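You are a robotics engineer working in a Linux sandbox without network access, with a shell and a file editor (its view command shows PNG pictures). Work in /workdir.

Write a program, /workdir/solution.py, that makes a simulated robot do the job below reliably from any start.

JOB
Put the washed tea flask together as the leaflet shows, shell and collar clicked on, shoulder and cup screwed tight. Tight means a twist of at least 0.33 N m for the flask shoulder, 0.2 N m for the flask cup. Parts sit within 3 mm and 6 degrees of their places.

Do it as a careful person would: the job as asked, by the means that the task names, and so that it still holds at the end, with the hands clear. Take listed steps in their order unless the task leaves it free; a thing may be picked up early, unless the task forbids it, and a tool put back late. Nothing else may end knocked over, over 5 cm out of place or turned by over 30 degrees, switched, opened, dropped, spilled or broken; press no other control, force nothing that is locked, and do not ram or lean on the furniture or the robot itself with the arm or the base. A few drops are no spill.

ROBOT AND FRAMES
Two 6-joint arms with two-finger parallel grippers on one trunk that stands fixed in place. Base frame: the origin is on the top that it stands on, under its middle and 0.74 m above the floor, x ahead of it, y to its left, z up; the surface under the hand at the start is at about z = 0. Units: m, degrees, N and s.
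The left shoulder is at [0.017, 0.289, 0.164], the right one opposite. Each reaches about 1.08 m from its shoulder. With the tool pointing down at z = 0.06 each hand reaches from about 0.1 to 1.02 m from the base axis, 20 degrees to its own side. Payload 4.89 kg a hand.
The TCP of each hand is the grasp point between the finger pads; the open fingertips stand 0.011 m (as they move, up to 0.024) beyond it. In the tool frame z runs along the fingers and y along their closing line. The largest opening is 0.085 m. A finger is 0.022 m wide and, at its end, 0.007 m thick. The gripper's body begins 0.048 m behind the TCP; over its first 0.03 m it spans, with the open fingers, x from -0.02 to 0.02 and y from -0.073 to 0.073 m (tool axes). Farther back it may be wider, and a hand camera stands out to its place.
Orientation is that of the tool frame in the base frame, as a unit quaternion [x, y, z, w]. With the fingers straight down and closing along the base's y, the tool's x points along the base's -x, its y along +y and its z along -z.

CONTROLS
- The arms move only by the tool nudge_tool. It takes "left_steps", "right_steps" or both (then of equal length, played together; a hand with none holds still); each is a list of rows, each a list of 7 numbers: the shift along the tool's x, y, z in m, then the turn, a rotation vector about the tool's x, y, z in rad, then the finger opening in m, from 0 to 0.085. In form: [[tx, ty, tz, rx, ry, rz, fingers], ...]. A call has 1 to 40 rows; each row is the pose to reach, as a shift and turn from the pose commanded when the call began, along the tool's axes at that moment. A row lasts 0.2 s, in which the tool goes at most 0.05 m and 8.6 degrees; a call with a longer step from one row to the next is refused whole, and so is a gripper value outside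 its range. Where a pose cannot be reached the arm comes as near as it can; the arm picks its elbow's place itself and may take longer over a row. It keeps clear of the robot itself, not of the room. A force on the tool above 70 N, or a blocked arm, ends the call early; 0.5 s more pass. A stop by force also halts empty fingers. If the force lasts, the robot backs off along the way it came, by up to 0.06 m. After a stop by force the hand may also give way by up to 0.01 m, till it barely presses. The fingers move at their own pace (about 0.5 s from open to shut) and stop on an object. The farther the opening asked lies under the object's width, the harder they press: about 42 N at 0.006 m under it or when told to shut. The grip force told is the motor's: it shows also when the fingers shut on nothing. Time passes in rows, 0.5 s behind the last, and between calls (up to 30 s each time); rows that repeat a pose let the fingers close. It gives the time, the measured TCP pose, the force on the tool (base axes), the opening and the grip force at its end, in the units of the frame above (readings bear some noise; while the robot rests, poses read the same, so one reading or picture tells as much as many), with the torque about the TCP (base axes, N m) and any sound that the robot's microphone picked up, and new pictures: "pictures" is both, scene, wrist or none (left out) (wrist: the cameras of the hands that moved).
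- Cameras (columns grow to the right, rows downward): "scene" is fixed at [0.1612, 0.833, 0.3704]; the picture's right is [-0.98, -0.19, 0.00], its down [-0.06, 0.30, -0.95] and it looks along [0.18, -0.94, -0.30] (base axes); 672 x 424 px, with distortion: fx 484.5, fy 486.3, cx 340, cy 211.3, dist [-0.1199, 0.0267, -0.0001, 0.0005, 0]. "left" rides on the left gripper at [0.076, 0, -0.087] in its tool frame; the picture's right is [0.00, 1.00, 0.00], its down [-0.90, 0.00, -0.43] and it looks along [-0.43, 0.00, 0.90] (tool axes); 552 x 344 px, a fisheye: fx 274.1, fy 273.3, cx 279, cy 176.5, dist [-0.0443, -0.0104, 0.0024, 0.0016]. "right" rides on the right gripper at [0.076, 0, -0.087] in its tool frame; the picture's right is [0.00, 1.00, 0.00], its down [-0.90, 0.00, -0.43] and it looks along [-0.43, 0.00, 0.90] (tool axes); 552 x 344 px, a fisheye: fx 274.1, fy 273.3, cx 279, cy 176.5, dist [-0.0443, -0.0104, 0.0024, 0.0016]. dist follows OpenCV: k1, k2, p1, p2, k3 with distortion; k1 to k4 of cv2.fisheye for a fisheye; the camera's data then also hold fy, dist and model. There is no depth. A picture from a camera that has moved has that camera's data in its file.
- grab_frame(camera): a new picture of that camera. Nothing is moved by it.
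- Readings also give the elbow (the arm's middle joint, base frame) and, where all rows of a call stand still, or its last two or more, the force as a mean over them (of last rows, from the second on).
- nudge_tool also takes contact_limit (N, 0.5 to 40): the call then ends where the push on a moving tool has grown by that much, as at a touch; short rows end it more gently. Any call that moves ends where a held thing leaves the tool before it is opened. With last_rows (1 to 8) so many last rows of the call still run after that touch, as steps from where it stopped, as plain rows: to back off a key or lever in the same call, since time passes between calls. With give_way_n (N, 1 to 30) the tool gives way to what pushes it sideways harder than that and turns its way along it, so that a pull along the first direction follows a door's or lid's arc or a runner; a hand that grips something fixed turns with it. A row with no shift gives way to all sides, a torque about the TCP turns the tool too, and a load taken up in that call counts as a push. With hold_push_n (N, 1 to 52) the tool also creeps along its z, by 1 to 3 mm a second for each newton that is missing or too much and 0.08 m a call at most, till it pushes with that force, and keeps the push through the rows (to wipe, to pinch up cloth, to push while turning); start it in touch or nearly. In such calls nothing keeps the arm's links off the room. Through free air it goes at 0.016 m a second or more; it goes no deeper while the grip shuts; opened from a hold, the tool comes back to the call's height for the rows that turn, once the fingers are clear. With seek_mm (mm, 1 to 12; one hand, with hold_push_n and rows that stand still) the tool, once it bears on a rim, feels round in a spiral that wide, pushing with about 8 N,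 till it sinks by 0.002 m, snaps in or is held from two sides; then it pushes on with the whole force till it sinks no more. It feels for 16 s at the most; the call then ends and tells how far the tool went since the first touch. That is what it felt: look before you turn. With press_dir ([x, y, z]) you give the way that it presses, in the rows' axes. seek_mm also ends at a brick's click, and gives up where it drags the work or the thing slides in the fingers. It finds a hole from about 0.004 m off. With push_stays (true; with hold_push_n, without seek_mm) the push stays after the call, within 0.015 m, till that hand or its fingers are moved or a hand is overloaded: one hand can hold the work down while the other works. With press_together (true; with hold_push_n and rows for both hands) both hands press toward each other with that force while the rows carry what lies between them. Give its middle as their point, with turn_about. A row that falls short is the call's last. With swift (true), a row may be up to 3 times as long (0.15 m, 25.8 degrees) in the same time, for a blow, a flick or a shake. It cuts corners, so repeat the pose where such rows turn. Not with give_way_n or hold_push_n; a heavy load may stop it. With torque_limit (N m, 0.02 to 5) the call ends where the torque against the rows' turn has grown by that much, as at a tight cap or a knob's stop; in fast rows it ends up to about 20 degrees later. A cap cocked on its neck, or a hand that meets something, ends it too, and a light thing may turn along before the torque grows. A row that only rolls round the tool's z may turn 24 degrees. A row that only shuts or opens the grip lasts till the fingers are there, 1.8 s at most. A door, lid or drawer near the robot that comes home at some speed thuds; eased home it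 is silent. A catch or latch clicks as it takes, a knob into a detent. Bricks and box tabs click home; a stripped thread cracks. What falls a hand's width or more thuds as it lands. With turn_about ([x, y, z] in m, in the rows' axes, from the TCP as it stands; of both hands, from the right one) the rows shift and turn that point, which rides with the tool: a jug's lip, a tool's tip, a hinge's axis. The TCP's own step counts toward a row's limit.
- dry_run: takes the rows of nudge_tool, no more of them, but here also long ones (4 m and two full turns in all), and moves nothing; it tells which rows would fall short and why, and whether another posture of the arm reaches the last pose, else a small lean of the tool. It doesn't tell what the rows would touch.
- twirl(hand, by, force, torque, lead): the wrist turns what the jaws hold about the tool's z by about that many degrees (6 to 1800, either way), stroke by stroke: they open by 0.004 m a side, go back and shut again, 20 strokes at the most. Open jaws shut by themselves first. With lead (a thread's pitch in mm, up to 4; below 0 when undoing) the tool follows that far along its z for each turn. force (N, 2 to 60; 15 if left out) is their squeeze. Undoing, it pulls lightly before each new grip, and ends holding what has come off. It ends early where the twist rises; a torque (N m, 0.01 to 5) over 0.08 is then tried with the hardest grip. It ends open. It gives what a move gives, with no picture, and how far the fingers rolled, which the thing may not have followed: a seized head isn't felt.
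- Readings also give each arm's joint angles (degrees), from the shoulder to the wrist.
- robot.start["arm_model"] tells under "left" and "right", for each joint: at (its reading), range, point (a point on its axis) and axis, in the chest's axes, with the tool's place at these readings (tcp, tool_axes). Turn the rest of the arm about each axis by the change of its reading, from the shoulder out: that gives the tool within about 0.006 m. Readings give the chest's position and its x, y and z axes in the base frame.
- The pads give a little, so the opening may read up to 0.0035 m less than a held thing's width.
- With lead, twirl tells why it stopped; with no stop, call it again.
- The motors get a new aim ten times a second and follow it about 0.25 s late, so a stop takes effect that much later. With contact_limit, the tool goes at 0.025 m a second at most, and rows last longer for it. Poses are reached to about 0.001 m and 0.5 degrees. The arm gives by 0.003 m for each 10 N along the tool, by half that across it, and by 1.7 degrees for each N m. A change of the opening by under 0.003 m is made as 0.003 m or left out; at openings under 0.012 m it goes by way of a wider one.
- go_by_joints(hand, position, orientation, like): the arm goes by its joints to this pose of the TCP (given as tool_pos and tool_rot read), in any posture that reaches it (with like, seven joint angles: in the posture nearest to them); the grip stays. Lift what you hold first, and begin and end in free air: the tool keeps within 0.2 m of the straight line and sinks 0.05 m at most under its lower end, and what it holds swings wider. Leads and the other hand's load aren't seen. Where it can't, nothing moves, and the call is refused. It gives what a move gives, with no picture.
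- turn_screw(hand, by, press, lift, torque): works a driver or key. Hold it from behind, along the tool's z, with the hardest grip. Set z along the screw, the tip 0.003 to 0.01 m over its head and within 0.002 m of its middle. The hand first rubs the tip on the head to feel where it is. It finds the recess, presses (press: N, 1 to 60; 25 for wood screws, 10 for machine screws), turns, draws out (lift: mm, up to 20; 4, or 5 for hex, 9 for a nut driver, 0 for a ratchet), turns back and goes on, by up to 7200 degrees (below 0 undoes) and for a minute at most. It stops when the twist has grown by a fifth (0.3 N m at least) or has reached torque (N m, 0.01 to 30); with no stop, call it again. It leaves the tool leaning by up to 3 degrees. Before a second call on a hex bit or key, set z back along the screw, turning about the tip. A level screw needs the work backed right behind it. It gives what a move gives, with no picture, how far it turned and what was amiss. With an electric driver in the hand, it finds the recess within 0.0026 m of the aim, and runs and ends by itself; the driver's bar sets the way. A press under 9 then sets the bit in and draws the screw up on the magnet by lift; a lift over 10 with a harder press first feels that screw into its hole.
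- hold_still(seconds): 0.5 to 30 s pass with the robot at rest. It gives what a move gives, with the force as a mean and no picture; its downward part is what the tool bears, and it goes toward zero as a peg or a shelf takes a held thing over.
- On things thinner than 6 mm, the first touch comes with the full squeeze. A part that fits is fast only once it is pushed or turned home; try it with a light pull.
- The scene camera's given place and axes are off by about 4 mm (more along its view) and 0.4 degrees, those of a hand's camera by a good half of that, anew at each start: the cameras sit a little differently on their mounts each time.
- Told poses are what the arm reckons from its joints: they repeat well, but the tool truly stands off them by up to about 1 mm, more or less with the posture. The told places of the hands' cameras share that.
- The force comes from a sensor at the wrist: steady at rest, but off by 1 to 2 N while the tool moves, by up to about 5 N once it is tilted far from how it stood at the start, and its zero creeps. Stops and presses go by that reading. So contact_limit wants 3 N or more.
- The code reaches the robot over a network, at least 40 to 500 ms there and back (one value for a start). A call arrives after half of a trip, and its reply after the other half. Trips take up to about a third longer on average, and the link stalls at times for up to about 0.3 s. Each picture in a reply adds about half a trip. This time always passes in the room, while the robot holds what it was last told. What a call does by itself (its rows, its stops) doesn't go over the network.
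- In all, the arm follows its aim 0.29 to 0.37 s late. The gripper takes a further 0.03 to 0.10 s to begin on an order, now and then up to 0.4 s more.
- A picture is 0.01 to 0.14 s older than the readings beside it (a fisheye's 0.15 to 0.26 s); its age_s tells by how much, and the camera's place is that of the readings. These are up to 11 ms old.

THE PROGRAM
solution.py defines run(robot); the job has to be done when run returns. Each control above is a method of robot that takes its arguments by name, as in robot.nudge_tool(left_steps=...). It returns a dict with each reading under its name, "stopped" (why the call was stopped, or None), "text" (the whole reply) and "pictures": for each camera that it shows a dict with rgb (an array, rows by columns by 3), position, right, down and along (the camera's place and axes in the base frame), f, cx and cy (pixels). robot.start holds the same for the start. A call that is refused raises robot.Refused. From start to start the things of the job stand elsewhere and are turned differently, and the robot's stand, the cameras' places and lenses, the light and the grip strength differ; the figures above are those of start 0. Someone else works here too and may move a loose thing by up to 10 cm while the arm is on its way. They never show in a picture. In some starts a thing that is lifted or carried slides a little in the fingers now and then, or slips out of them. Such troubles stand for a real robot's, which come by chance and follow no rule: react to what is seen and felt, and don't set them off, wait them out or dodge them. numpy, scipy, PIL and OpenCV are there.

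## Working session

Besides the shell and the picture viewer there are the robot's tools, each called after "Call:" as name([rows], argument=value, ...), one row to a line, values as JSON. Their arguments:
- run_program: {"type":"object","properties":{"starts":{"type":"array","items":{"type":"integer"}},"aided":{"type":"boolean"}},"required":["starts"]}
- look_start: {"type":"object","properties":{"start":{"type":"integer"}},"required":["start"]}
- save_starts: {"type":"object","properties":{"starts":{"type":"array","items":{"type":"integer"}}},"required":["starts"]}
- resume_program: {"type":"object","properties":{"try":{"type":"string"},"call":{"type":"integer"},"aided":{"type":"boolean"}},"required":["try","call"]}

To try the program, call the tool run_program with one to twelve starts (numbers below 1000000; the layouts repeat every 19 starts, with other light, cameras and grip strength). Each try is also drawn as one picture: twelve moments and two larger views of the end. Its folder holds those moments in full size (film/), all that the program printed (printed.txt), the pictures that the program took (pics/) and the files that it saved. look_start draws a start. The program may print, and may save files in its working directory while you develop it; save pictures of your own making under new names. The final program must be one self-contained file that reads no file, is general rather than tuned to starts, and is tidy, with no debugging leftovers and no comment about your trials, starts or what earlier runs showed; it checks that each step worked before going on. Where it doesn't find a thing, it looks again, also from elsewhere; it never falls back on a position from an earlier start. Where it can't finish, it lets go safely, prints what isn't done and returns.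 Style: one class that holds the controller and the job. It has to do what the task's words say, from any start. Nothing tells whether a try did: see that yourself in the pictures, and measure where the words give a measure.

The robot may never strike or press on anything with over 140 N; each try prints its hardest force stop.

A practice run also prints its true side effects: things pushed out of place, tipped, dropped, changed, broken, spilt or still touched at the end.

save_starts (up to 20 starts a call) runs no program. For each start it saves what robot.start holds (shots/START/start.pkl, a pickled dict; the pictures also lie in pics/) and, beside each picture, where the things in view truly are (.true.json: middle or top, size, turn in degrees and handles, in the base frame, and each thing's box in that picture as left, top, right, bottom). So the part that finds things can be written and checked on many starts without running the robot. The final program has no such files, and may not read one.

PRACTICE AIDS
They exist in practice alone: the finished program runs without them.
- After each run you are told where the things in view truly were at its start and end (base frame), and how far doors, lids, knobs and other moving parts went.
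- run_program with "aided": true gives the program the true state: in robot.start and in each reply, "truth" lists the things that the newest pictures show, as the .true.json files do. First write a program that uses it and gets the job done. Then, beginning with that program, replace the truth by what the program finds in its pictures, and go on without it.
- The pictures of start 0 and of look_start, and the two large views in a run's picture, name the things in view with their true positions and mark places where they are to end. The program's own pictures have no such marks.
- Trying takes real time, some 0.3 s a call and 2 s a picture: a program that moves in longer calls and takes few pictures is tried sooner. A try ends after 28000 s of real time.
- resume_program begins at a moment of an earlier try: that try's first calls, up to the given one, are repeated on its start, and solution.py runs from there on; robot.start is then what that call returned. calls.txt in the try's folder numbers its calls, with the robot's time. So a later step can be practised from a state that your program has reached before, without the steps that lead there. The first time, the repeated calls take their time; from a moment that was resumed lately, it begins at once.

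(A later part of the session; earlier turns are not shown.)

```bash
cd /workdir && wc -l src/*.py && cat mk.sh && sed -n 1,420p src/main.py
```

```text
   83 src/aid.py
   84 src/aid1.py
  814 src/main.py
  489 src/mech1.py
  205 src/vis1.py
 1675 total
#!/bin/sh
# build a practice solution: main + logging wrapper (+ optional experiment)
cd /workdir; cat src/main.py src/aid.py "$@" > solution.py; python -m py_compile solution.py
import cv2
import numpy as np
from scipy.spatial.transform import Rotation

MM = 0.001
UP = np.array([0.0, 0.0, 1.0])
ARM_AXES = {"left": np.array([0.06, 0.42]), "right": np.array([0.06, -0.42])}
PARKING = {"left": np.array([0.40, 0.36, 0.36]), "right": np.array([0.40, -0.36, 0.36])}
FINGERS_DOWN = Rotation.from_euler("y", 180, degrees=True)
CAMERA = np.array([0.076, 0.0, -0.087])
MAX_SWING = 145.0
STIFFNESS = 2300.0
TRAY = 0.004
LEVEL = [0.004, 0.004, 0, 0, 0, 0]

PARTS = {
    "foot": dict(radius=54, height=19, seat=0),
    "pad": dict(radius=28, height=20, seat=10, aim=["foot"], entry=20, rest=14,
                width=56, squeeze=8, depth=13, press=(46, 4)),
    "shell": dict(radius=46.5, height=135, seat=10, aim=["foot"], entry=20, rest=10,
                  wall=44.7, width=4, depth=22, press=(85, 30), clicks=True),
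    "liner": dict(radius=37, height=185, seat=19, aim=["shell"], entry=145, rest=19,
                  width=32, depth=20, press=(22, 4)),
    "seal": dict(radius=22.5, height=12, seat=177, aim=["liner"], entry=204, rest=197,
                 wall=17.2, width=9.5, squeeze=7, depth=5, press=(36, 12)),
    "shoulder": dict(radius=51, height=69, seat=135, aim=["shell"], entry=204, rest=143,
                     width=54, depth=22, twist=0.48, push=28),
    "collar": dict(radius=26, height=16, seat=193, aim=["shoulder"], entry=204, rest=195,
                   width=52, depth=8, press=(46, 30), clicks=True),
    "strainer": dict(radius=16, height=62, seat=162, aim=["shoulder"], entry=209, rest=162,
                     width=31.5, depth=10, press=(22, 6)),
    "cork": dict(radius=16.5, height=31, seat=207, aim=["strainer"], entry=224, rest=207,
                 width=32.5, depth=9, press=(16, 10)),
    "cup": dict(radius=30.5, height=69, seat=178, aim=["shoulder", "cork"], entry=238, rest=184,
                width=60.5, depth=33, twist=0.28, push=18),
}

LOOKS = {
    "shoulder": dict(rims=[(-16.5, 69), (51.3, 16), (20.4, 69), (26.8, 58)], face=(42, 28), warm=False),
    "pad": dict(rims=[(28, 20), (-8.5, 9), (27.7, 0)], face=(26, 20), warm=True),
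    "shell": dict(rims=[(-43.9, 135), (46.7, 134), (46.5, 0)], face=(45.2, 135), warm=True),
    "seal": dict(rims=[(22.5, 12), (-16.2, 12)], face=(19.3, 12), warm=False),
    "foot": dict(rims=[(53.9, 7.7), (-40.4, 15), (53.3, 0)], face=(47, 8), warm=False),
    "cup": dict(rims=[(27.7, 66.5), (26, 69), (30.1, 0)], face=(15, 69), warm=True),
    "cork": dict(rims=[(16.4, 31)], face=(9, 31), warm=True),
    "collar": dict(rims=[(-23.5, 15.5), (26, 16), (24.8, 0), (-21.4, 1.3)], face=(24.5, 14), warm=False),
    "liner": dict(rims=[(-12.6, 185), (15.7, 185), (36.4, 135), (22, 158)], face=(29, 146), warm=False),
    "strainer": dict(rims=[(15.8, 62), (-13.1, 62)], face=(14.5, 62), warm=False),
}


class FlaskJob:
    def __init__(self, robot):
        self.robot = robot
        self.state = robot.start
        self.opening = {hand: 0.085 for hand in PARKING}
        self.mounts = {hand: np.zeros(6) for hand in PARKING}
        self.doubts = {hand: np.diag([0.0025, 0.0025, 0.003, 0.005, 0.005, 0.005]) ** 2 for hand in PARKING}
        self.places = {}
        self.built = ["foot"]
        self.handle = 0.0
        self.held = None
        self.clicked = False

    # ---- arms

    @staticmethod
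    def downward(yaw, lean=0.0):
        return Rotation.from_euler("ZY", [yaw, lean], degrees=True) * FINGERS_DOWN

    @staticmethod
    def fingertip(opening):
        return np.sqrt(0.0567 ** 2 - (opening / 2 - 0.0055) ** 2) - 0.032

    @staticmethod
    def wrap(angle):
        return (angle + 180.0) % 360.0 - 180.0

    @staticmethod
    def heading(hand, position):
        x, y = position[:2] - ARM_AXES[hand]
        aside = np.arcsin(min(0.133 / np.hypot(x, y), 0.9))
        return np.degrees(np.arctan2(y, x) + (aside if hand == "left" else -aside))

    def yaw(self, hand, position, rotation):
        across = rotation.apply([0, 1, 0])
        heading = self.heading(hand, position)
        return heading + self.wrap(np.degrees(np.arctan2(-across[0], across[1])) - heading)

    def pose(self, hand):
        return (np.array(self.state[hand + "_tool_pos"], float),
                Rotation.from_quat(self.state[hand + "_tool_rot"]))

    def push(self, hand):
        return self.state.get(hand + "_mean force", self.state[hand + "_ft_force"])[2]

    def rows(self, hand, poses):
        position, rotation = self.pose(hand)
        back = rotation.inv()
        return [[*back.apply(p - position), *(back * r).as_rotvec(), self.opening[hand]]
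                for p, r in poses]

    def nudge(self, hand, rows, **limits):
        self.state = self.robot.nudge_tool(**{hand + "_steps": [list(map(float, r)) for r in rows]}, **limits)
        self.clicked |= any(line.startswith("heard") and ("snap" in line or "click" in line)
                            for line in self.state["text"].splitlines())
        return self.state["stopped"]

    def follow(self, hand, corners, step=0.035, **limits):
        """Goes straight from corner to corner. Returns why it stopped early, or None."""
        poses = []
        p0, r0 = self.pose(hand)
        for p1, r1 in corners:
            turn = (r0.inv() * r1).as_rotvec()
            count = int(np.ceil(max(np.linalg.norm(p1 - p0) / step, np.linalg.norm(turn) / 0.14)))
            poses += [(p0 + t * (p1 - p0), r0 * Rotation.from_rotvec(t * turn))
                      for t in np.linspace(0, 1, count + 1)[1:]]
            poses.append((p1, r1))
            p0, r0 = p1, r1
        for first in range(0, len(poses), 40):
            stopped = self.nudge(hand, self.rows(hand, poses[first:first + 40]), **limits)
            if stopped:
                return stopped
        return None

    def shift(self, hand, by, **options):
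        position, rotation = self.pose(hand)
        return self.follow(hand, [(position + by, rotation)], **options)

    def grip(self, hand, opening):
        self.opening[hand] = opening
        self.nudge(hand, [[0, 0, 0, 0, 0, 0, opening]] * 2)
        return self.state[hand + "_grip_width"]

    def outline(self, hand, rotation, opening=None):
        """Points on the underside of the hand and of what it holds, from the TCP in base axes."""
        opening = self.opening[hand] if opening is None else opening
        half, tip = opening / 2, self.fingertip(opening)
        points = [[x, side * y, z] for side in (-1, 1) for x, y, z in (
            (0.011, half + 0.006, tip), (-0.011, half + 0.006, tip), (0.0, half + 0.022, -0.012),
            (0.02, 0.073, -0.04), (-0.02, 0.073, -0.04), (0.0, 0.03, -0.04), (-0.04, 0.025, -0.07),
            (0.05, 0.04, -0.065), (0.05, 0.0, -0.065), (0.1, 0.04, -0.065), (0.1, 0.0, -0.065))]
        if self.held and self.held["hand"] == hand:
            name = self.held["name"]
            rim = self.circle(np.linspace(0, 2 * np.pi, 12, endpoint=False)) * self.extent(name)
            points += [self.held["bottom"], *(self.held["bottom"] + self.held["axes"].apply(rim))]
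        return rotation.apply(points)

    @staticmethod
    def circle(angles):
        return np.stack([np.cos(angles), np.sin(angles), 0 * angles], -1)

    @staticmethod
    def extent(name):
        return 0.09 if name == "shell" else PARTS[name]["radius"] * MM

    def obstacles(self, skip=()):
        """Upright cylinders (x, y, radius, top) round everything that stands on the counter."""
        things = []
        for name, place in self.places.items():
            for part in [] if name in skip else self.built if name == "foot" else [name]:
                top = PARTS[part]["height"] + (PARTS[part]["rest"] if name != part else 0)
                things.append([*place[:2], PARTS[part]["radius"] * MM, place[2] + top * MM])
        jug = "foot" if "shell" in self.built else "shell"
        if jug in self.places and jug not in skip:
            place = self.places[jug]
            things.append([*(place + 0.07 * self.circle(np.radians(self.handle)))[:2], 0.025, place[2] + 0.11])
        return np.array(things).reshape(-1, 4)

    def gaps(self, position, outline, skip=()):
        things = self.obstacles(skip)
        aside = np.linalg.norm((position + outline)[:, None, :2] - things[:, :2], axis=2) - things[:, 2]
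        return aside, things[:, 3] - outline[:, 2:]

    def floor(self, hand, position, rotation, margin=0.025):
        """The lowest height of the TCP at which the hand clears everything there."""
        outline = self.outline(hand, rotation)
        aside, heights = self.gaps(position, outline)
        return margin + heights[aside < margin].max(initial=0.015 - outline[:, 2].min())

    def route(self, hand, position, rotation):
        """Corners of the way to a pose: up, across as high as the things there ask for, down."""
        p0, r0 = self.pose(hand)
        swing = self.yaw(hand, position, rotation) - self.yaw(hand, p0, r0)
        tilt = (r0.inv() * Rotation.from_euler("z", -swing, degrees=True) * rotation).as_rotvec()
        line = [(p0 + t * (position - p0),
                 Rotation.from_euler("z", t * swing, degrees=True) * r0 * Rotation.from_rotvec(t * tilt))
                for t in np.linspace(0, 1, 25)]
        top = max(p0[2], position[2], *(self.floor(hand, p, r) for p, r in line))
        across = line[::12] if abs(swing) > 150 else line[::24]
        return [(np.array([*p[:2], top]), r) for p, r in across] + [(position, rotation)]

    def reaches(self, hand, position, rotation):
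        rows = self.rows(hand, self.route(hand, position, rotation))
        return "fall short" not in self.robot.dry_run(**{hand + "_steps": rows})["text"]

    def travel(self, hand, position, rotation):
        stopped = self.follow(hand, self.route(hand, position, rotation), 0.025 if self.held else 0.04)
        if stopped or np.linalg.norm(self.pose(hand)[0] - position) > 0.01:
            raise RuntimeError(f"the {hand} hand did not get where it should ({stopped})")

    def settle(self, hand, position, rotation):
        for _ in range(3):
            now, turned = self.pose(hand)
            if np.linalg.norm(now - position) < 0.0003 and (turned.inv() * rotation).magnitude() < 0.003:
                return
            self.follow(hand, [(position, rotation)])

    def park(self, hand):
        if np.linalg.norm(self.pose(hand)[0] - PARKING[hand]) > 0.02:
            self.travel(hand, PARKING[hand], self.downward(0))

    def feel_down(self, hand, height, step=0.002):
        """Lowers the TCP to a height. Returns whether it met something on the way."""
        start = self.pose(hand)[0][2]
        return bool(self.shift(hand, (height - start) * UP, step=step, contact_limit=4.0))

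    def bear_down(self, hand, force, rows=10):
        self.nudge(hand, [[0, 0, 0, 0, 0, 0, self.opening[hand]]] * rows, hold_push_n=force)

    def unload(self, hand, idle):
        for _ in range(3):
            load = self.push(hand) - idle
            if load < 2.0:
                return
            self.shift(hand, load / STIFFNESS * UP)

    # ---- picking up and setting down

    def grip_pose(self, name, place, rotation, wall):
        part = PARTS[name]
        width = part["width"] * MM if wall or "wall" not in part else 2 * part["radius"] * MM
        tips = place + (part["height"] - part["depth"]) * MM * UP
        return tips + rotation.apply([0, wall * MM, -self.fingertip(width)])

    def choose_grip(self, hand, name, wall, opening, leans):
        """The reachable grip with the most room round the hand, leaning only where it must."""
        place = self.places[name]
        outward = np.degrees(np.arctan2(*(place[:2] - ARM_AXES[hand])[::-1]))
        for lean in leans:
            choices = []
            for side in ((-1, 1) if wall else (0,)):
                for yaw in outward + (np.arange(-30, 31, 15) if lean else np.arange(-105, 106, 15)):
                    rotation = self.downward(yaw, lean)
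                    position = self.grip_pose(name, place, rotation, side * wall)
                    aside, heights = self.gaps(position, self.outline(hand, rotation, opening), [name])
                    room = aside[heights > position[2] - 0.015].min(initial=0.04)
                    cost = abs(yaw - (outward if lean else 0)) / 10000 - room
                    if name == "shell":
                        cost += self.handle_cost(hand, yaw)
                    choices.append((cost, side, position, rotation))
            for _, side, position, rotation in sorted(choices, key=lambda c: c[0])[:3]:
                if self.reaches(hand, position - 0.003 * UP, rotation):
                    return rotation, side * wall
        return None

    def handle_cost(self, hand, yaw):
        swing = self.wrap(yaw + 180 - self.handle - self.heading(hand, self.places["foot"]))
        return max(abs(swing) - 100, 0) / 1000

    def pick(self, hand, name, rotation, wall, opening):
        part = PARTS[name]
        squeezed = "squeeze" in part and not wall
        place = self.places[name]
        position = self.grip_pose(name, place, rotation, wall)
        above = position + (part["depth"] * MM + 0.012) * UP
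        self.grip(hand, opening)
        self.travel(hand, above + 0.01 * UP, rotation)
        self.settle(hand, above, rotation)
        if self.offset(self.look(hand), name) > 0.002:
            raise RuntimeError(f"the {name} is no longer where it was")
        if self.feel_down(hand, position[2], 0.003) and self.pose(hand)[0][2] > position[2] + 0.002:
            raise RuntimeError(f"the fingers met something above the {name}")
        width = 2 * part["radius"] * MM if squeezed else part["width"] * MM
        found = self.grip(hand, width - part["squeeze"] * MM if squeezed else 0.0)
        if not width - (0.01 if squeezed else 0.003) < found < width + 0.003:
            raise RuntimeError(f"the fingers closed to {found:.3f} m, which is not the {name}")
        position, rotation = self.pose(hand)
        bottom = rotation.inv().apply(place - position)
        bottom[1] = -wall * MM
        self.held = dict(hand=hand, name=name, bottom=bottom, axes=rotation.inv(), opening=opening)
        self.see_held(hand)
        del self.places[name]
        if self.shift(hand, 0.02 * UP, step=0.008):
            raise RuntimeError(f"the {name} did not come up with the hand")

    def carry_pose(self, bottom, spin):
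        """The pose of the TCP that stands the held part upright at a place, turned about its axis."""
        axes = self.held["axes"]
        rotation = Rotation.from_euler("z", spin, degrees=True) * axes.inv()
        return bottom - rotation.apply(self.held["bottom"]), rotation

    def held_place(self, hand):
        position, rotation = self.pose(hand)
        return position + rotation.apply(self.held["bottom"])

    def held_height(self, hand):
        return self.held_place(hand)[2] - self.places["foot"][2]

    def let_go(self, hand, idle):
        self.unload(hand, idle)
        name = self.held["name"]
        self.grip(hand, self.held["opening"])
        self.held = None
        self.shift(hand, (PARTS[name]["depth"] * MM + 0.015) * UP, step=0.01)

    def fetch(self, hand, name):
        part = PARTS[name]
        wall = part.get("wall", 0)
        opening = 0.02 if wall else min(part["width"] * MM + 0.02, 0.085)
        upright_only = name == "seal"
        grip = self.choose_grip(hand, name, wall, opening, (0,) if upright_only else (0, 10, 20, 30))
        if grip is None and upright_only:
            self.bring_out(hand, name)
            self.locate(hand, name)
            grip = self.choose_grip(hand, name, wall, opening, (0,))
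        if grip is None:
            raise RuntimeError(f"the {name} is out of reach")
        self.pick(hand, name, *grip, opening)

    def bring_out(self, hand, name):
        """Moves a part that stands too near the arm's own base to a free spot farther out."""
        place = self.places[name]
        opening = min(2 * PARTS[name]["radius"] * MM + 0.02, 0.085)
        grip = self.choose_grip(hand, name, 0, opening, (10, 20, 30))
        spots = place + np.array([[x, y, 0] for x in np.arange(0, 0.16, 0.01) for y in np.arange(-0.12, 0.13, 0.01)])
        things = self.obstacles([name])
        room = (np.linalg.norm(spots[:, None, :2] - things[:, :2], axis=2) - things[:, 2]).min(1)
        merit = np.minimum(room, 0.07) - 0.2 * np.linalg.norm(spots - place, axis=1)
        merit[np.linalg.norm(spots[:, :2] - ARM_AXES[hand], axis=1) < 0.29] = -1
        if grip is None:
            raise RuntimeError(f"the {name} is out of reach")
        self.pick(hand, name, *grip, opening)
        position, rotation = self.carry_pose(spots[np.argmax(merit)], 0)
        self.travel(hand, position + 0.015 * UP, rotation)
        idle = self.push(hand)
        self.feel_down(hand, position[2] + 0.0005)
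        self.places[name] = np.array([*self.held_place(hand)[:2], place[2]])
        self.let_go(hand, idle)

    def choose_spin(self, hand, name, target):
        if name == "shell":
            return 180 - self.handle
        position, rotation = self.carry_pose(target, 0)
        return -self.yaw(hand, position, rotation)

    def set_in(self, hand, name):
        """Lowers the held part onto the flask till it rests where it should, and lets go."""
        part = PARTS[name]
        spin = self.choose_spin(hand, name, self.places["foot"])
        self.travel(hand, *self.view_pose(hand, "foot", self.yaw(hand, *self.carry_pose(self.places["foot"], spin))))
        if self.offset(self.look(hand), "foot") > 0.0015:
            self.locate(hand, "foot")
        axis = self.places["foot"]
        self.travel(hand, *self.carry_pose(axis + (part["entry"] * MM + 0.015) * UP, spin))
        self.see_held(hand)
        self.settle(hand, *self.carry_pose(axis + (part["entry"] * MM + 0.006) * UP, spin))
        idle = self.push(hand)
        wrench = np.r_[self.state[hand + "_ft_force"], self.state[hand + "_torque"]]
        rest = part["rest"] * MM
        shifts = [np.zeros(3), *(0.0012 * self.circle(np.arange(6) * np.pi / 3)),
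                  *(0.0025 * self.circle(np.arange(8) * np.pi / 4))]
        for shift in shifts:
            height = self.held_height(hand)
            if shift.any():
                self.unload(hand, idle)
                self.shift(hand, 0.003 * UP)
                self.settle(hand, *self.carry_pose(axis + shift + (height + 0.003) * UP, spin))
            above = self.pose(hand)[0][2] - self.held_height(hand)
            if height < rest + 0.03 or not self.feel_down(hand, above + rest + 0.012, 0.004):
                self.feel_down(hand, above + rest - 0.004)
            self.note(f"{name} stops {1000 * (self.held_height(hand) - rest):.1f} mm over its rest, off {np.round((self.held_place(hand) - axis)[:2] / MM, 1)} F {np.round(self.state[hand + '_ft_force'] - wrench[:3], 1)} T {np.round(self.state[hand + '_torque'] - wrench[3:], 3)}")
            if self.held_height(hand) < rest + 0.003:
                break
        else:
            raise RuntimeError(f"the {name} does not go in")
        if name == "shell":
            self.handle = 180.0
        self.let_go(hand, idle)

    def press_home(self, hand, name):
        """Presses on the top of a part with the fingertips and returns how high it stands over its seat."""
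        part = PARTS[name]
        opening, force = part["press"][0] * MM, part["press"][1]
        rotation = self.downward(self.yaw(hand, *self.pose(hand)))
        top = self.places["foot"] + ((part["seat"] + part["height"]) * MM + self.fingertip(opening)) * UP
        loose = (part["rest"] - part["seat"]) * MM
        self.grip(hand, opening)
        self.follow(hand, [(top + (loose + 0.015) * UP, rotation)])
        self.settle(hand, top + (loose + 0.012) * UP, rotation)
        idle = self.push(hand)
        self.feel_down(hand, top[2] - 0.004)
        if force > 4:
            self.bear_down(hand, force + idle)
        if part.get("clicks") and not self.clicked:
            self.bear_down(hand, 45)
        height = self.pose(hand)[0][2] - top[2]
        self.note(f"{name} pressed with {self.push(hand):.1f} N, {1000 * height:.1f} mm over its seat, clicked {self.clicked}")
        self.unload(hand, idle)
        self.shift(hand, (loose + 0.025) * UP, step=0.01)
        return height

    def turn_stroke(self, hand, name, heading, zero):
        """Turns the gripped part as far as the wrist goes or till it is tight. Returns the twist."""
        part = PARTS[name]
        self.bear_down(hand, 8, 4)
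        room = self.yaw(hand, *self.pose(hand)) - heading + MAX_SWING
        rows = [[0, 0, 0, 0, 0, np.radians(angle), 0.0] for angle in np.linspace(0, room, 40)[1:]]
        stopped = self.nudge(hand, rows + rows[-1:], hold_push_n=8, torque_limit=0.13)
        twist = self.state[hand + "_torque"][2] - zero
        self.note(f"{name} ran: twist {twist:.2f} yaw {self.yaw(hand, *self.pose(hand)) - heading:.1f} z {1000 * self.pose(hand)[0][2]:.1f} {stopped}")
        if not stopped and twist < 0.12:
            return twist
        self.bear_down(hand, part["push"], 8)
        for _ in range(25):
            if twist >= part["twist"] or self.yaw(hand, *self.pose(hand)) < heading - MAX_SWING - 10:
                break
            angle = np.radians(7 if twist < 0.12 else 3)
            self.nudge(hand, [[0, 0, 0, 0, 0, angle * share, 0.0] for share in (0.5, 1, 1)], hold_push_n=part["push"])
            twist = self.state[hand + "_torque"][2] - zero
```

```bash
cd /workdir && sed -n 420,900p src/main.py
```

```text
            twist = self.state[hand + "_torque"][2] - zero
            self.note(f"{name} twist {twist:.2f} yaw {self.yaw(hand, *self.pose(hand)) - heading:.1f} at {np.round(1000 * self.pose(hand)[0], 1)} push {self.push(hand):.1f}")
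        return twist

    def screw_on(self, hand, name):
        part = PARTS[name]
        heading = self.heading(hand, self.places["foot"])
        opening = part["width"] * MM + 0.014
        start = self.downward(heading + MAX_SWING)
        position = self.grip_pose(name, self.places["foot"] + part["rest"] * MM * UP, start, 0)
        seated = position[2] - (part["rest"] - part["seat"]) * MM
        self.grip(hand, opening)
        self.travel(hand, position + (part["depth"] * MM + 0.015) * UP, start)
        self.feel_down(hand, position[2], 0.004)
        for _ in range(6):
            idle, zero = self.push(hand), self.state[hand + "_torque"][2]
            self.grip(hand, 0.0)
            twist = self.turn_stroke(hand, name, heading, zero)
            self.unload(hand, idle)
            self.grip(hand, opening)
            if twist >= part["twist"]:
                break
            now = self.yaw(hand, *self.pose(hand))
            position[2] = max(position[2] - 0.004 * (heading + MAX_SWING - now) / 360, seated)
            self.follow(hand, [(position, self.downward(yaw)) for yaw in np.linspace(now, heading + MAX_SWING, 3)[1:]])
        self.shift(hand, (part["depth"] * MM + 0.025) * UP, step=0.01)
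        if twist < part["twist"]:
            raise RuntimeError(f"the {name} does not come tight")

    def fit_part(self, name):
        part = PARTS[name]
        hand = "left" if self.places[name][1] > self.places["foot"][1] else "right"
        self.park("right" if hand == "left" else "left")
        self.clicked = False
        self.locate(hand, "foot")
        self.locate(hand, name)
        self.fetch(hand, name)
        self.set_in(hand, name)
        self.built.append(name)
        if "twist" in part:
            self.screw_on(hand, name)
        else:
            self.press_home(hand, name)

    def run(self):
        for hand in PARKING:
            self.shift(hand, max(0.36 - self.pose(hand)[0][2], 0.001) * UP)
        self.survey(list(LOOKS))
        for name in list(PARTS)[1:]:
            for attempt in range(3):
                try:
                    self.fit_part(name)
                    break
                except RuntimeError as trouble:
                    self.note(f"TROUBLE {trouble}")
                    if not self.recover():
                        return
        for hand in PARKING:
            self.park(hand)

    # ---- pictures

    def camera(self, picture):
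        """The place and axes of the camera, corrected for how it sits on its mount."""
        mount = self.mounts[picture["hand"]]
        return (picture["position"] + picture["axes"] @ mount[:3],
                picture["axes"] @ Rotation.from_rotvec(mount[3:]).as_matrix())

    @staticmethod
    def lens(picture, rays):
        aside = np.maximum(np.hypot(rays[..., 0], rays[..., 1]), 1e-9)
        angle = np.arctan2(aside, rays[..., 2])
        scale = angle * np.polyval([*picture["dist"][::-1], 1], angle ** 2) / aside
        return rays[..., :2] * scale[..., None] * [picture["f"], picture["fy"]] + [picture["cx"], picture["cy"]]

    def project(self, picture, points):
        eye, axes = self.camera(picture)
        return self.lens(picture, (points - eye) @ axes)

    @staticmethod
    def sample(picture, pixels):
        grid = pixels.astype(np.float32).reshape(len(pixels), -1, 2)
        colours = cv2.remap(picture["image"], grid, None, cv2.INTER_CUBIC, borderMode=cv2.BORDER_REPLICATE)
        return np.maximum(colours, 0).reshape(*pixels.shape[:-1], 3)

    def in_view(self, picture, points, pixels):
        """Whether points lie in the picture and not behind the fingers."""
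        rows, columns = picture["image"].shape[:2]
        seen = np.all((pixels > [30, 4]) & (pixels < [columns - 30, rows - 20]), axis=-1)
        position, rotation = picture["tool"]
        rays = (points - position) @ rotation.as_matrix() - CAMERA
        for x in (0.013, 0.0, -0.013):
            along = (x - CAMERA[0]) / np.minimum(rays[..., 0], -1e-6)
            outside = np.abs(rays[..., 1] * along) - picture["opening"] / 2
            depth = CAMERA[2] + rays[..., 2] * along
            back = self.fingertip(picture["opening"]) + 0.003 - depth
            finger = (back > 0) & (outside > -0.002) & (outside < 0.013 + 0.6 * back)
            seen &= ~((along < 1) & (finger | (depth < -0.035)))
        if picture["load"]:
            bottom, part = picture["load"]
            eye, rays = picture["position"], points - picture["position"]
            for height in bottom[2] + np.linspace(0, part["height"] * MM, 4):
                crossing = eye + rays * (height - eye[2]) / rays[..., 2:]
                seen &= np.linalg.norm((crossing - bottom)[..., :2], axis=-1) > part["radius"] * MM + 0.003
        return seen

    @staticmethod
    def exposed(rims, points, eye):
        """Whether points on the rims of a part are clear of its higher rims, all in the part's own axes."""
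        clear = np.ones(points.shape[:2], bool)
        for radius, height in rims:
            along = (height - points[..., 2]) / (eye[2] - points[..., 2])
            reach = np.linalg.norm(points[..., :2] + along[..., None] * (eye[:2] - points[..., :2]), axis=-1)
            alike = (rims[:, :1] * radius > 0)
            clear &= ~(alike & (along > 1e-6) & (reach * np.sign(radius) < radius + 0.0007))
        return clear

    def edges(self, picture, rims, place, axes, reach):
        """Finds, sector by sector, the edge in the picture within some pixels of each rim."""
        angles = (np.arange(24)[:, None] + np.linspace(-0.4, 0.4, 5)) * np.pi / 12
        own = np.abs(rims[:, 0, None, None, None]) * self.circle(angles) + rims[:, 1, None, None, None] * UP
        points = own @ axes.T + place
        pixels = self.project(picture, points)
        tangents = self.project(picture, points + 1e-4 * self.circle(angles + np.pi / 2) @ axes.T) - pixels
        normals = tangents[..., ::-1] * [1, -1] / np.linalg.norm(tangents, axis=-1, keepdims=True)
        steps = np.arange(-reach - 1, reach + 1.01, 0.25)
        profiles = self.sample(picture, pixels[..., None, :] + steps[:, None] * normals[..., None, :]).mean(2)
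        slopes = np.linalg.norm(profiles[..., 4:, :] - profiles[..., :-4, :], axis=-1)
        steps = steps[3:-3]
        before, at, after = slopes[..., :-2], slopes[..., 1:-1], slopes[..., 2:]
        merit = at * (at >= before) * (at >= after) * np.exp(-(steps / reach) ** 2)
        best = merit.argmax(-1)[..., None]
        before, at, after, merit = (np.take_along_axis(v, best, -1)[..., 0] for v in (before, at, after, merit))
        offsets = steps[best[..., 0]] + 0.125 * (before - after) / np.minimum(before - 2 * at + after, -1e-6)
        contrast = at ** 2 / (profiles.mean((-1, -2)) + 20)
        weights = (merit > 0) * contrast / (contrast + 0.36)
        eye = (picture["position"] - place) @ axes
        seen = self.in_view(picture, points, pixels).all(2) & self.exposed(rims, own[:, :, 2], eye)
        return points[:, :, 2][seen], normals[:, :, 2][seen], offsets[seen], weights[seen]

    def fit(self, pictures, rims, place, spread, reaches, axes=np.eye(3), learn=False):
        """Moves the rims of a part onto the edges in the pictures, all of one camera.

        The spread tells how far its place (3) and tilt (3) may be off. Returns the place, the axes
        and the share of the rims that the pictures bear out. The camera's mount is refined along.
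        """
        hand = pictures[0]["hand"]
        mount = self.mounts[hand]
        prior = np.diag(np.r_[np.zeros(6), 1 / np.maximum(spread, 1e-6) ** 2])
        prior[:6, :6] = np.linalg.inv(self.doubts[hand])
        change, centre, turned = np.zeros(12), place, axes
        for reach in reaches:
            slopes, offsets, weights = [], [], []
            for picture in pictures:
                points, normals, offset, weight = self.edges(picture, rims, centre, turned, reach)
                eye, view = self.camera(picture)
                rays = (points - eye) @ view
                moved = self.lens(picture, rays[:, None] + 1e-5 * np.eye(3)) - self.lens(picture, rays)[:, None]
                slope = (moved * normals[:, None]).sum(2) / 1e-5
                slopes.append(np.c_[-slope, np.cross(slope, rays), slope @ view.T, np.cross(points - centre, slope @ view.T)])
                offsets.append(offset)
                weights.append(weight)
            slopes, offsets, weights = map(np.concatenate, (slopes, offsets, weights))
            step = np.zeros(12)
            for scale in (reach, reach / 2, reach / 4, reach / 4):
                trust = weights ** 2 / (1 + ((offsets - slopes @ step) / scale) ** 2)
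                known = prior + slopes.T * trust @ slopes
                step = np.linalg.solve(known, slopes.T * trust @ offsets - prior @ change)
            change += step
            centre, turned = place + change[6:9], Rotation.from_rotvec(change[9:]).as_matrix() @ axes
            self.mounts[hand] = mount + change[:6]
        support = (weights * (np.abs(offsets - slopes @ step) < 0.5)).sum() / (len(weights) + 4)
        if learn and support > 0.5:
            self.doubts[hand] = np.linalg.inv(known)[:6, :6] + np.diag([0.0001] * 3 + [0.0003] * 3) ** 2
        else:
            self.mounts[hand] = mount
        return centre, turned, support

    def top_view(self, picture):
        """The edges' directions (as doubled angles) in the picture that a camera looking straight down would take."""
        if "top" not in picture:
            grid = np.arange(-260, 261) / 260
            rays = np.stack([*np.meshgrid(grid, grid), -np.ones((521, 521))], -1)
            pixels = self.lens(picture, rays @ picture["axes"])
            seen = self.in_view(picture, picture["position"] + rays, pixels) & (np.linalg.norm(rays, axis=2) < 1.45)
            down, right = np.gradient(np.sqrt(self.sample(picture, pixels) + 10), axis=(0, 1))
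            field = ((right + 1j * down) ** 2).sum(2)
            field *= seen / (np.abs(field) + 0.09)
            picture["top"] = [layer.astype(np.float32) for layer in (field.real, field.imag, seen)]
        return picture["top"]

    def ring_votes(self, pictures, rims, corner, size):
        """For each cell of a millimetre grid on the counter, how well the pictures show such rims there."""
        rims = rims[rims[:, 1] > 0.005]
        votes, looks = 0, 0.5 * len(rims)
        for picture in pictures:
            eye, axes = self.camera(picture)
            slack = 1 + 2 * int(np.sqrt(np.trace(self.doubts[picture["hand"]][:2, :2])) / 0.0012)
            for radius, height in rims:
                drop = eye[2] - corner[2] - height
                wide = 260 * abs(radius) / drop
                grid = np.arange(-int(wide) - 3, int(wide) + 4)
                spokes = grid + 1j * grid[:, None]
                ring = np.exp(-(np.abs(spokes) - wide) ** 2 / 0.72)
                ring = ring / ring.sum() * np.exp(2j * np.angle(spokes))
                cosine, sine, seen = (cv2.filter2D(layer, -1, kernel, borderType=cv2.BORDER_CONSTANT) for layer, kernel
                                      in zip(self.top_view(picture), (ring.real, ring.imag, np.abs(ring))))
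                plane = np.c_[[MM, 0, 0], [0, MM, 0], corner + height * UP - eye]
                warp = np.array([[260, 0, -260], [0, 260, -260], [0, 0, -1]]) @ picture["axes"] @ axes.T @ plane
                vote, seen = (cv2.warpPerspective(layer, warp, size, flags=cv2.INTER_LINEAR | cv2.WARP_INVERSE_MAP)
                              for layer in (cv2.dilate(cosine + sine, np.ones((slack, slack))), seen))
                votes, looks = votes + vote, looks + seen
        return votes / looks

    # ---- looking

    def view_pose(self, hand, name, yaw):
        """A pose from which the hand's camera looks nearly straight down on a part."""
        rims = self.rims(name)
        radius = np.abs(rims[:, 0]).max()
        top = self.places[name] + rims[:, 1].max() * UP
        rotation = self.downward(yaw)
        position = top + (0.04 + radius) * UP
        for _ in range(2):
            ahead = CAMERA[0] - max(radius + 0.01 - 0.15 * (position[2] - CAMERA[2] - top[2]), 0)
            position[:2] = (top - rotation.apply([ahead, 0, 0]))[:2]
            position[2] = max(position[2], self.floor(hand, position, rotation))
        return position, rotation

    def views(self, hand, name):
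        """Two poses to see a part from, as near to opposite as the arm can reach."""
        place = self.places[name]
        heading = self.heading(hand, place)
        outward = np.degrees(np.arctan2(*(place[:2] - ARM_AXES[hand])[::-1]))
        first = 1 if self.yaw(hand, *self.pose(hand)) > heading else -1
        for side in (first, -first):
            for yaw, rise in ((heading + side * 90, 0), (outward + side * 55, 0.03), (outward + side * 25, 0.1)):
                position, rotation = self.view_pose(hand, name, yaw)
                if self.reaches(hand, position + rise * UP, rotation):
                    yield position + rise * UP, rotation
                    break

    def look(self, hand):
        self.state = self.robot.hold_still(seconds=0.5)
        picture = dict(self.robot.grab_frame(camera=hand)["pictures"][hand])
        axes = np.stack([picture["right"], picture["down"], picture["along"]], 1)
        picture.update(hand=hand, tool=self.pose(hand), opening=self.state[hand + "_grip_width"],
                       position=np.array(picture["position"]), axes=Rotation.from_matrix(axes).as_matrix(),
                       image=cv2.GaussianBlur(picture["rgb"].astype(np.float32), (0, 0), 0.6), load=None)
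        if self.held and self.held["hand"] == hand:
            picture["load"] = self.held_place(hand), PARTS[self.held["name"]]
        return picture

    def shown(self, name):
        """The parts by which a thing is known, each with its height over the thing's place."""
        if name != "foot":
            return [(name, 0)]
        coming = list(PARTS.values())[min(len(self.built), len(PARTS) - 1)]
        return [(part, PARTS[part]["seat"]) for part in coming["aim"]]

    def rims(self, name):
        return MM * np.array([(r, z + seat) for part, seat in self.shown(name) for r, z in LOOKS[part]["rims"]])

    def coloured(self, pictures, name, place):
        """Whether a thing at that place has the right kind of colour: warm or neutral."""
        part, seat = self.shown(name)[0]
        radius, height = LOOKS[part]["face"]
        points = place + MM * (radius * self.circle(np.arange(24) * np.pi / 12) + (height + seat) * UP)
        colours = []
        for picture in pictures:
            pixels = self.project(picture, points)
            colours += list(self.sample(picture, pixels)[self.in_view(picture, points, pixels)] + 3)
        return bool(colours) and (np.median([r / b for r, _, b in colours]) > 1.45) == LOOKS[part]["warm"]

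    def find(self, pictures, name):
        """Searches the pictures for a thing, away from the things already known. Returns whether it is there."""
        rims = self.rims(name)
        corner = np.array([0.1, -0.6, 0.0 if name == "foot" else TRAY])
        votes = self.ring_votes(pictures, rims, corner, (540, 1200))
        for x, y, radius, _ in self.obstacles([name]):
            cell = np.int32(([x, y] - corner[:2]) / MM)
            cv2.circle(votes, cell, int(radius / MM + PARTS[name]["radius"] - 12), 0, -1)
        for _ in range(8):
            _, score, _, cell = cv2.minMaxLoc(votes)
            cv2.circle(votes, cell, 15, 0, -1)
            place = corner + MM * np.array([*cell, 0])
            top = place + rims[:, 1].max() * UP
            steep = [p for p in pictures if np.linalg.norm((top - p["position"])[:2]) < 0.8 * (p["position"] - top)[2]]
            self.note(f"candidate {name} {place} {score:.2f} views {len(steep)}")
            if not steep or not self.coloured(steep, name, place):
                continue
            fits = []
            for hand in PARKING:
                own = [p for p in steep if p["hand"] == hand]
                if own:
                    fits.append((len(own), *self.fit(own, rims, place, [0.01, 0.01, 0.003, 0, 0, 0], (4, 3, 2, 1.5, 1.5), learn=True)))
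            _, place, _, support = max(fits, key=lambda f: f[0])
            self.note(f"   fitted {place} {support:.2f}")
            if support > 0.3:
                self.places[name] = np.array([*place[:2], TRAY if place[2] > TRAY / 2 else 0.0])
                return True
        return False

    def find_handle(self, pictures):
        """The direction from the shell in which the pictures show a dark bar."""
        angles = np.radians(np.arange(0, 360, 4))
        along, across = self.circle(angles)[:, None, None], self.circle(angles + np.pi / 2)[:, None, None]
        course = MM * np.array([(56, 95), (62, 95), (68, 95), (74, 94), (80, 88), (83, 75), (83, 60)])
        points = (self.places["shell"] + course[:, None, :1] * along + course[:, None, 1:] * UP
                  + MM * np.array([-10, -3, 0, 3, 10])[:, None] * across)
        darkness, looks = 0, 10
        for picture in pictures:
            pixels = self.project(picture, points)
            seen = self.in_view(picture, points, pixels).all(2)
            light = np.log(self.sample(picture, pixels).max(3) + 10)
            dip = np.minimum(light[..., 0], light[..., 4]) - light[..., 1:4].mean(2)
            darkness, looks = darkness + (np.clip(dip, -0.2, 0.5) * seen).sum(1), looks + seen.sum(1)
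        return np.degrees(angles[np.argmax(darkness / looks)])

    def survey_poses(self, hand, rise):
        side = 1 if hand == "left" else -1
        for x, y, yaw in ((0.45, 0.36, 0), (0.45, 0.18, 0), (0.45, 0.0, 0), (0.30, 0.02, -90), (0.28, 0.18, 0), (0.30, 0.34, 90)):
            rotation = self.downward(side * yaw, 12)
            yield np.array([x, side * y, 0.43 + rise]) - rotation.apply(CAMERA), rotation

    def survey(self, names):
        """Looks over the counter with the empty hands till the things named are found."""
        hands = [hand for hand in PARKING if not self.held or self.held["hand"] != hand]
        for hand in PARKING:
            self.park(hand)
        for rise in (0.0, 0.05, 0.025):
            pictures = []
            for hand in hands:
                for pose in self.survey_poses(hand, rise):
                    self.travel(hand, *pose)
                    pictures.append(self.look(hand))
                self.park(hand)
            for name in names:
                self.places.pop(name, None)
            for name in names:
                if self.find(pictures, name) and name == "shell":
                    self.handle = self.find_handle(pictures)
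            names = [name for name in names if name not in self.places]
            if not names:
                return
        raise RuntimeError(f"the {names[0]} is nowhere to be seen")

    def measure(self, pictures, name, level):
        """The place near its known one at which the pictures show a thing best, and how well."""
        rims = self.rims(name)
        corner = np.array([*(self.places[name][:2] - 0.02), level])
        cell = cv2.minMaxLoc(self.ring_votes(pictures, rims, corner, (41, 41)))[3]
        place, _, support = self.fit(pictures, rims, corner + MM * np.array([*cell, 0]), LEVEL, (3, 2, 1.5, 1.5))
        return support, place

    def offset(self, picture, name):
        """How far from its known place one picture shows a thing; infinite if it doesn't show it."""
        place, _, support = self.fit([picture], self.rims(name), self.places[name], [0.004, 0.004, 0, 0, 0, 0], (4, 3, 2, 1.5))
        self.note(f"offset {name} {np.round((place - self.places[name]) / MM, 1)} support {support:.2f}")
        return np.linalg.norm(place - self.places[name]) if support > 0.3 else np.inf

    def locate(self, hand, name):
        """Measures the place of a thing from two sides, and searches for it if it has gone."""
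        for _ in range(3):
            pictures = []
            for pose in self.views(hand, name):
                self.travel(hand, *pose)
                pictures.append(self.look(hand))
                if self.offset(pictures[-1], name) > 0.006:
                    break
            else:
                place, _, support = self.fit(pictures, self.rims(name), self.places[name],
                                             [0.004, 0.004, 0, 0, 0, 0], (4, 3, 2, 1.5, 1.5), learn=True)
                self.places[name] = place
                self.note(f"located {name} support {support:.2f}")
                if all(self.offset(picture, name) < 0.0015 for picture in pictures):
                    return
            self.survey([name])
        raise RuntimeError(f"the {name} cannot be made out")

    def see_held(self, hand):
        picture = self.look(hand)
        picture["load"] = None
        name = self.held["name"]
        position, rotation = self.pose(hand)
        axes = (rotation * self.held["axes"]).as_matrix()
        place, turned, support = self.fit([picture], self.rims(name), self.held_place(hand), [0.003, 0.003, 0.003, 0.05, 0.05, 0], (4, 3, 2, 1.5), axes)
        self.note(f"in hand free {name} {np.round(rotation.inv().apply(place - self.held_place(hand)) / MM, 1)} axis {np.round(np.degrees(rotation.inv().apply(turned[:, 2])[:2]), 1)} support {support:.2f}")
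        place, _, support = self.fit([picture], self.rims(name), self.held_place(hand), [0.002, 0.002, 0, 0, 0, 0], (5, 4, 3, 2), axes)
        self.note(f"in hand flat {name} {np.round(rotation.inv().apply(place - self.held_place(hand)) / MM, 1)} support {support:.2f}")
        self.held["bottom"] = rotation.inv().apply(place - position)


def run(robot):
    FlaskJob(robot).run()
```

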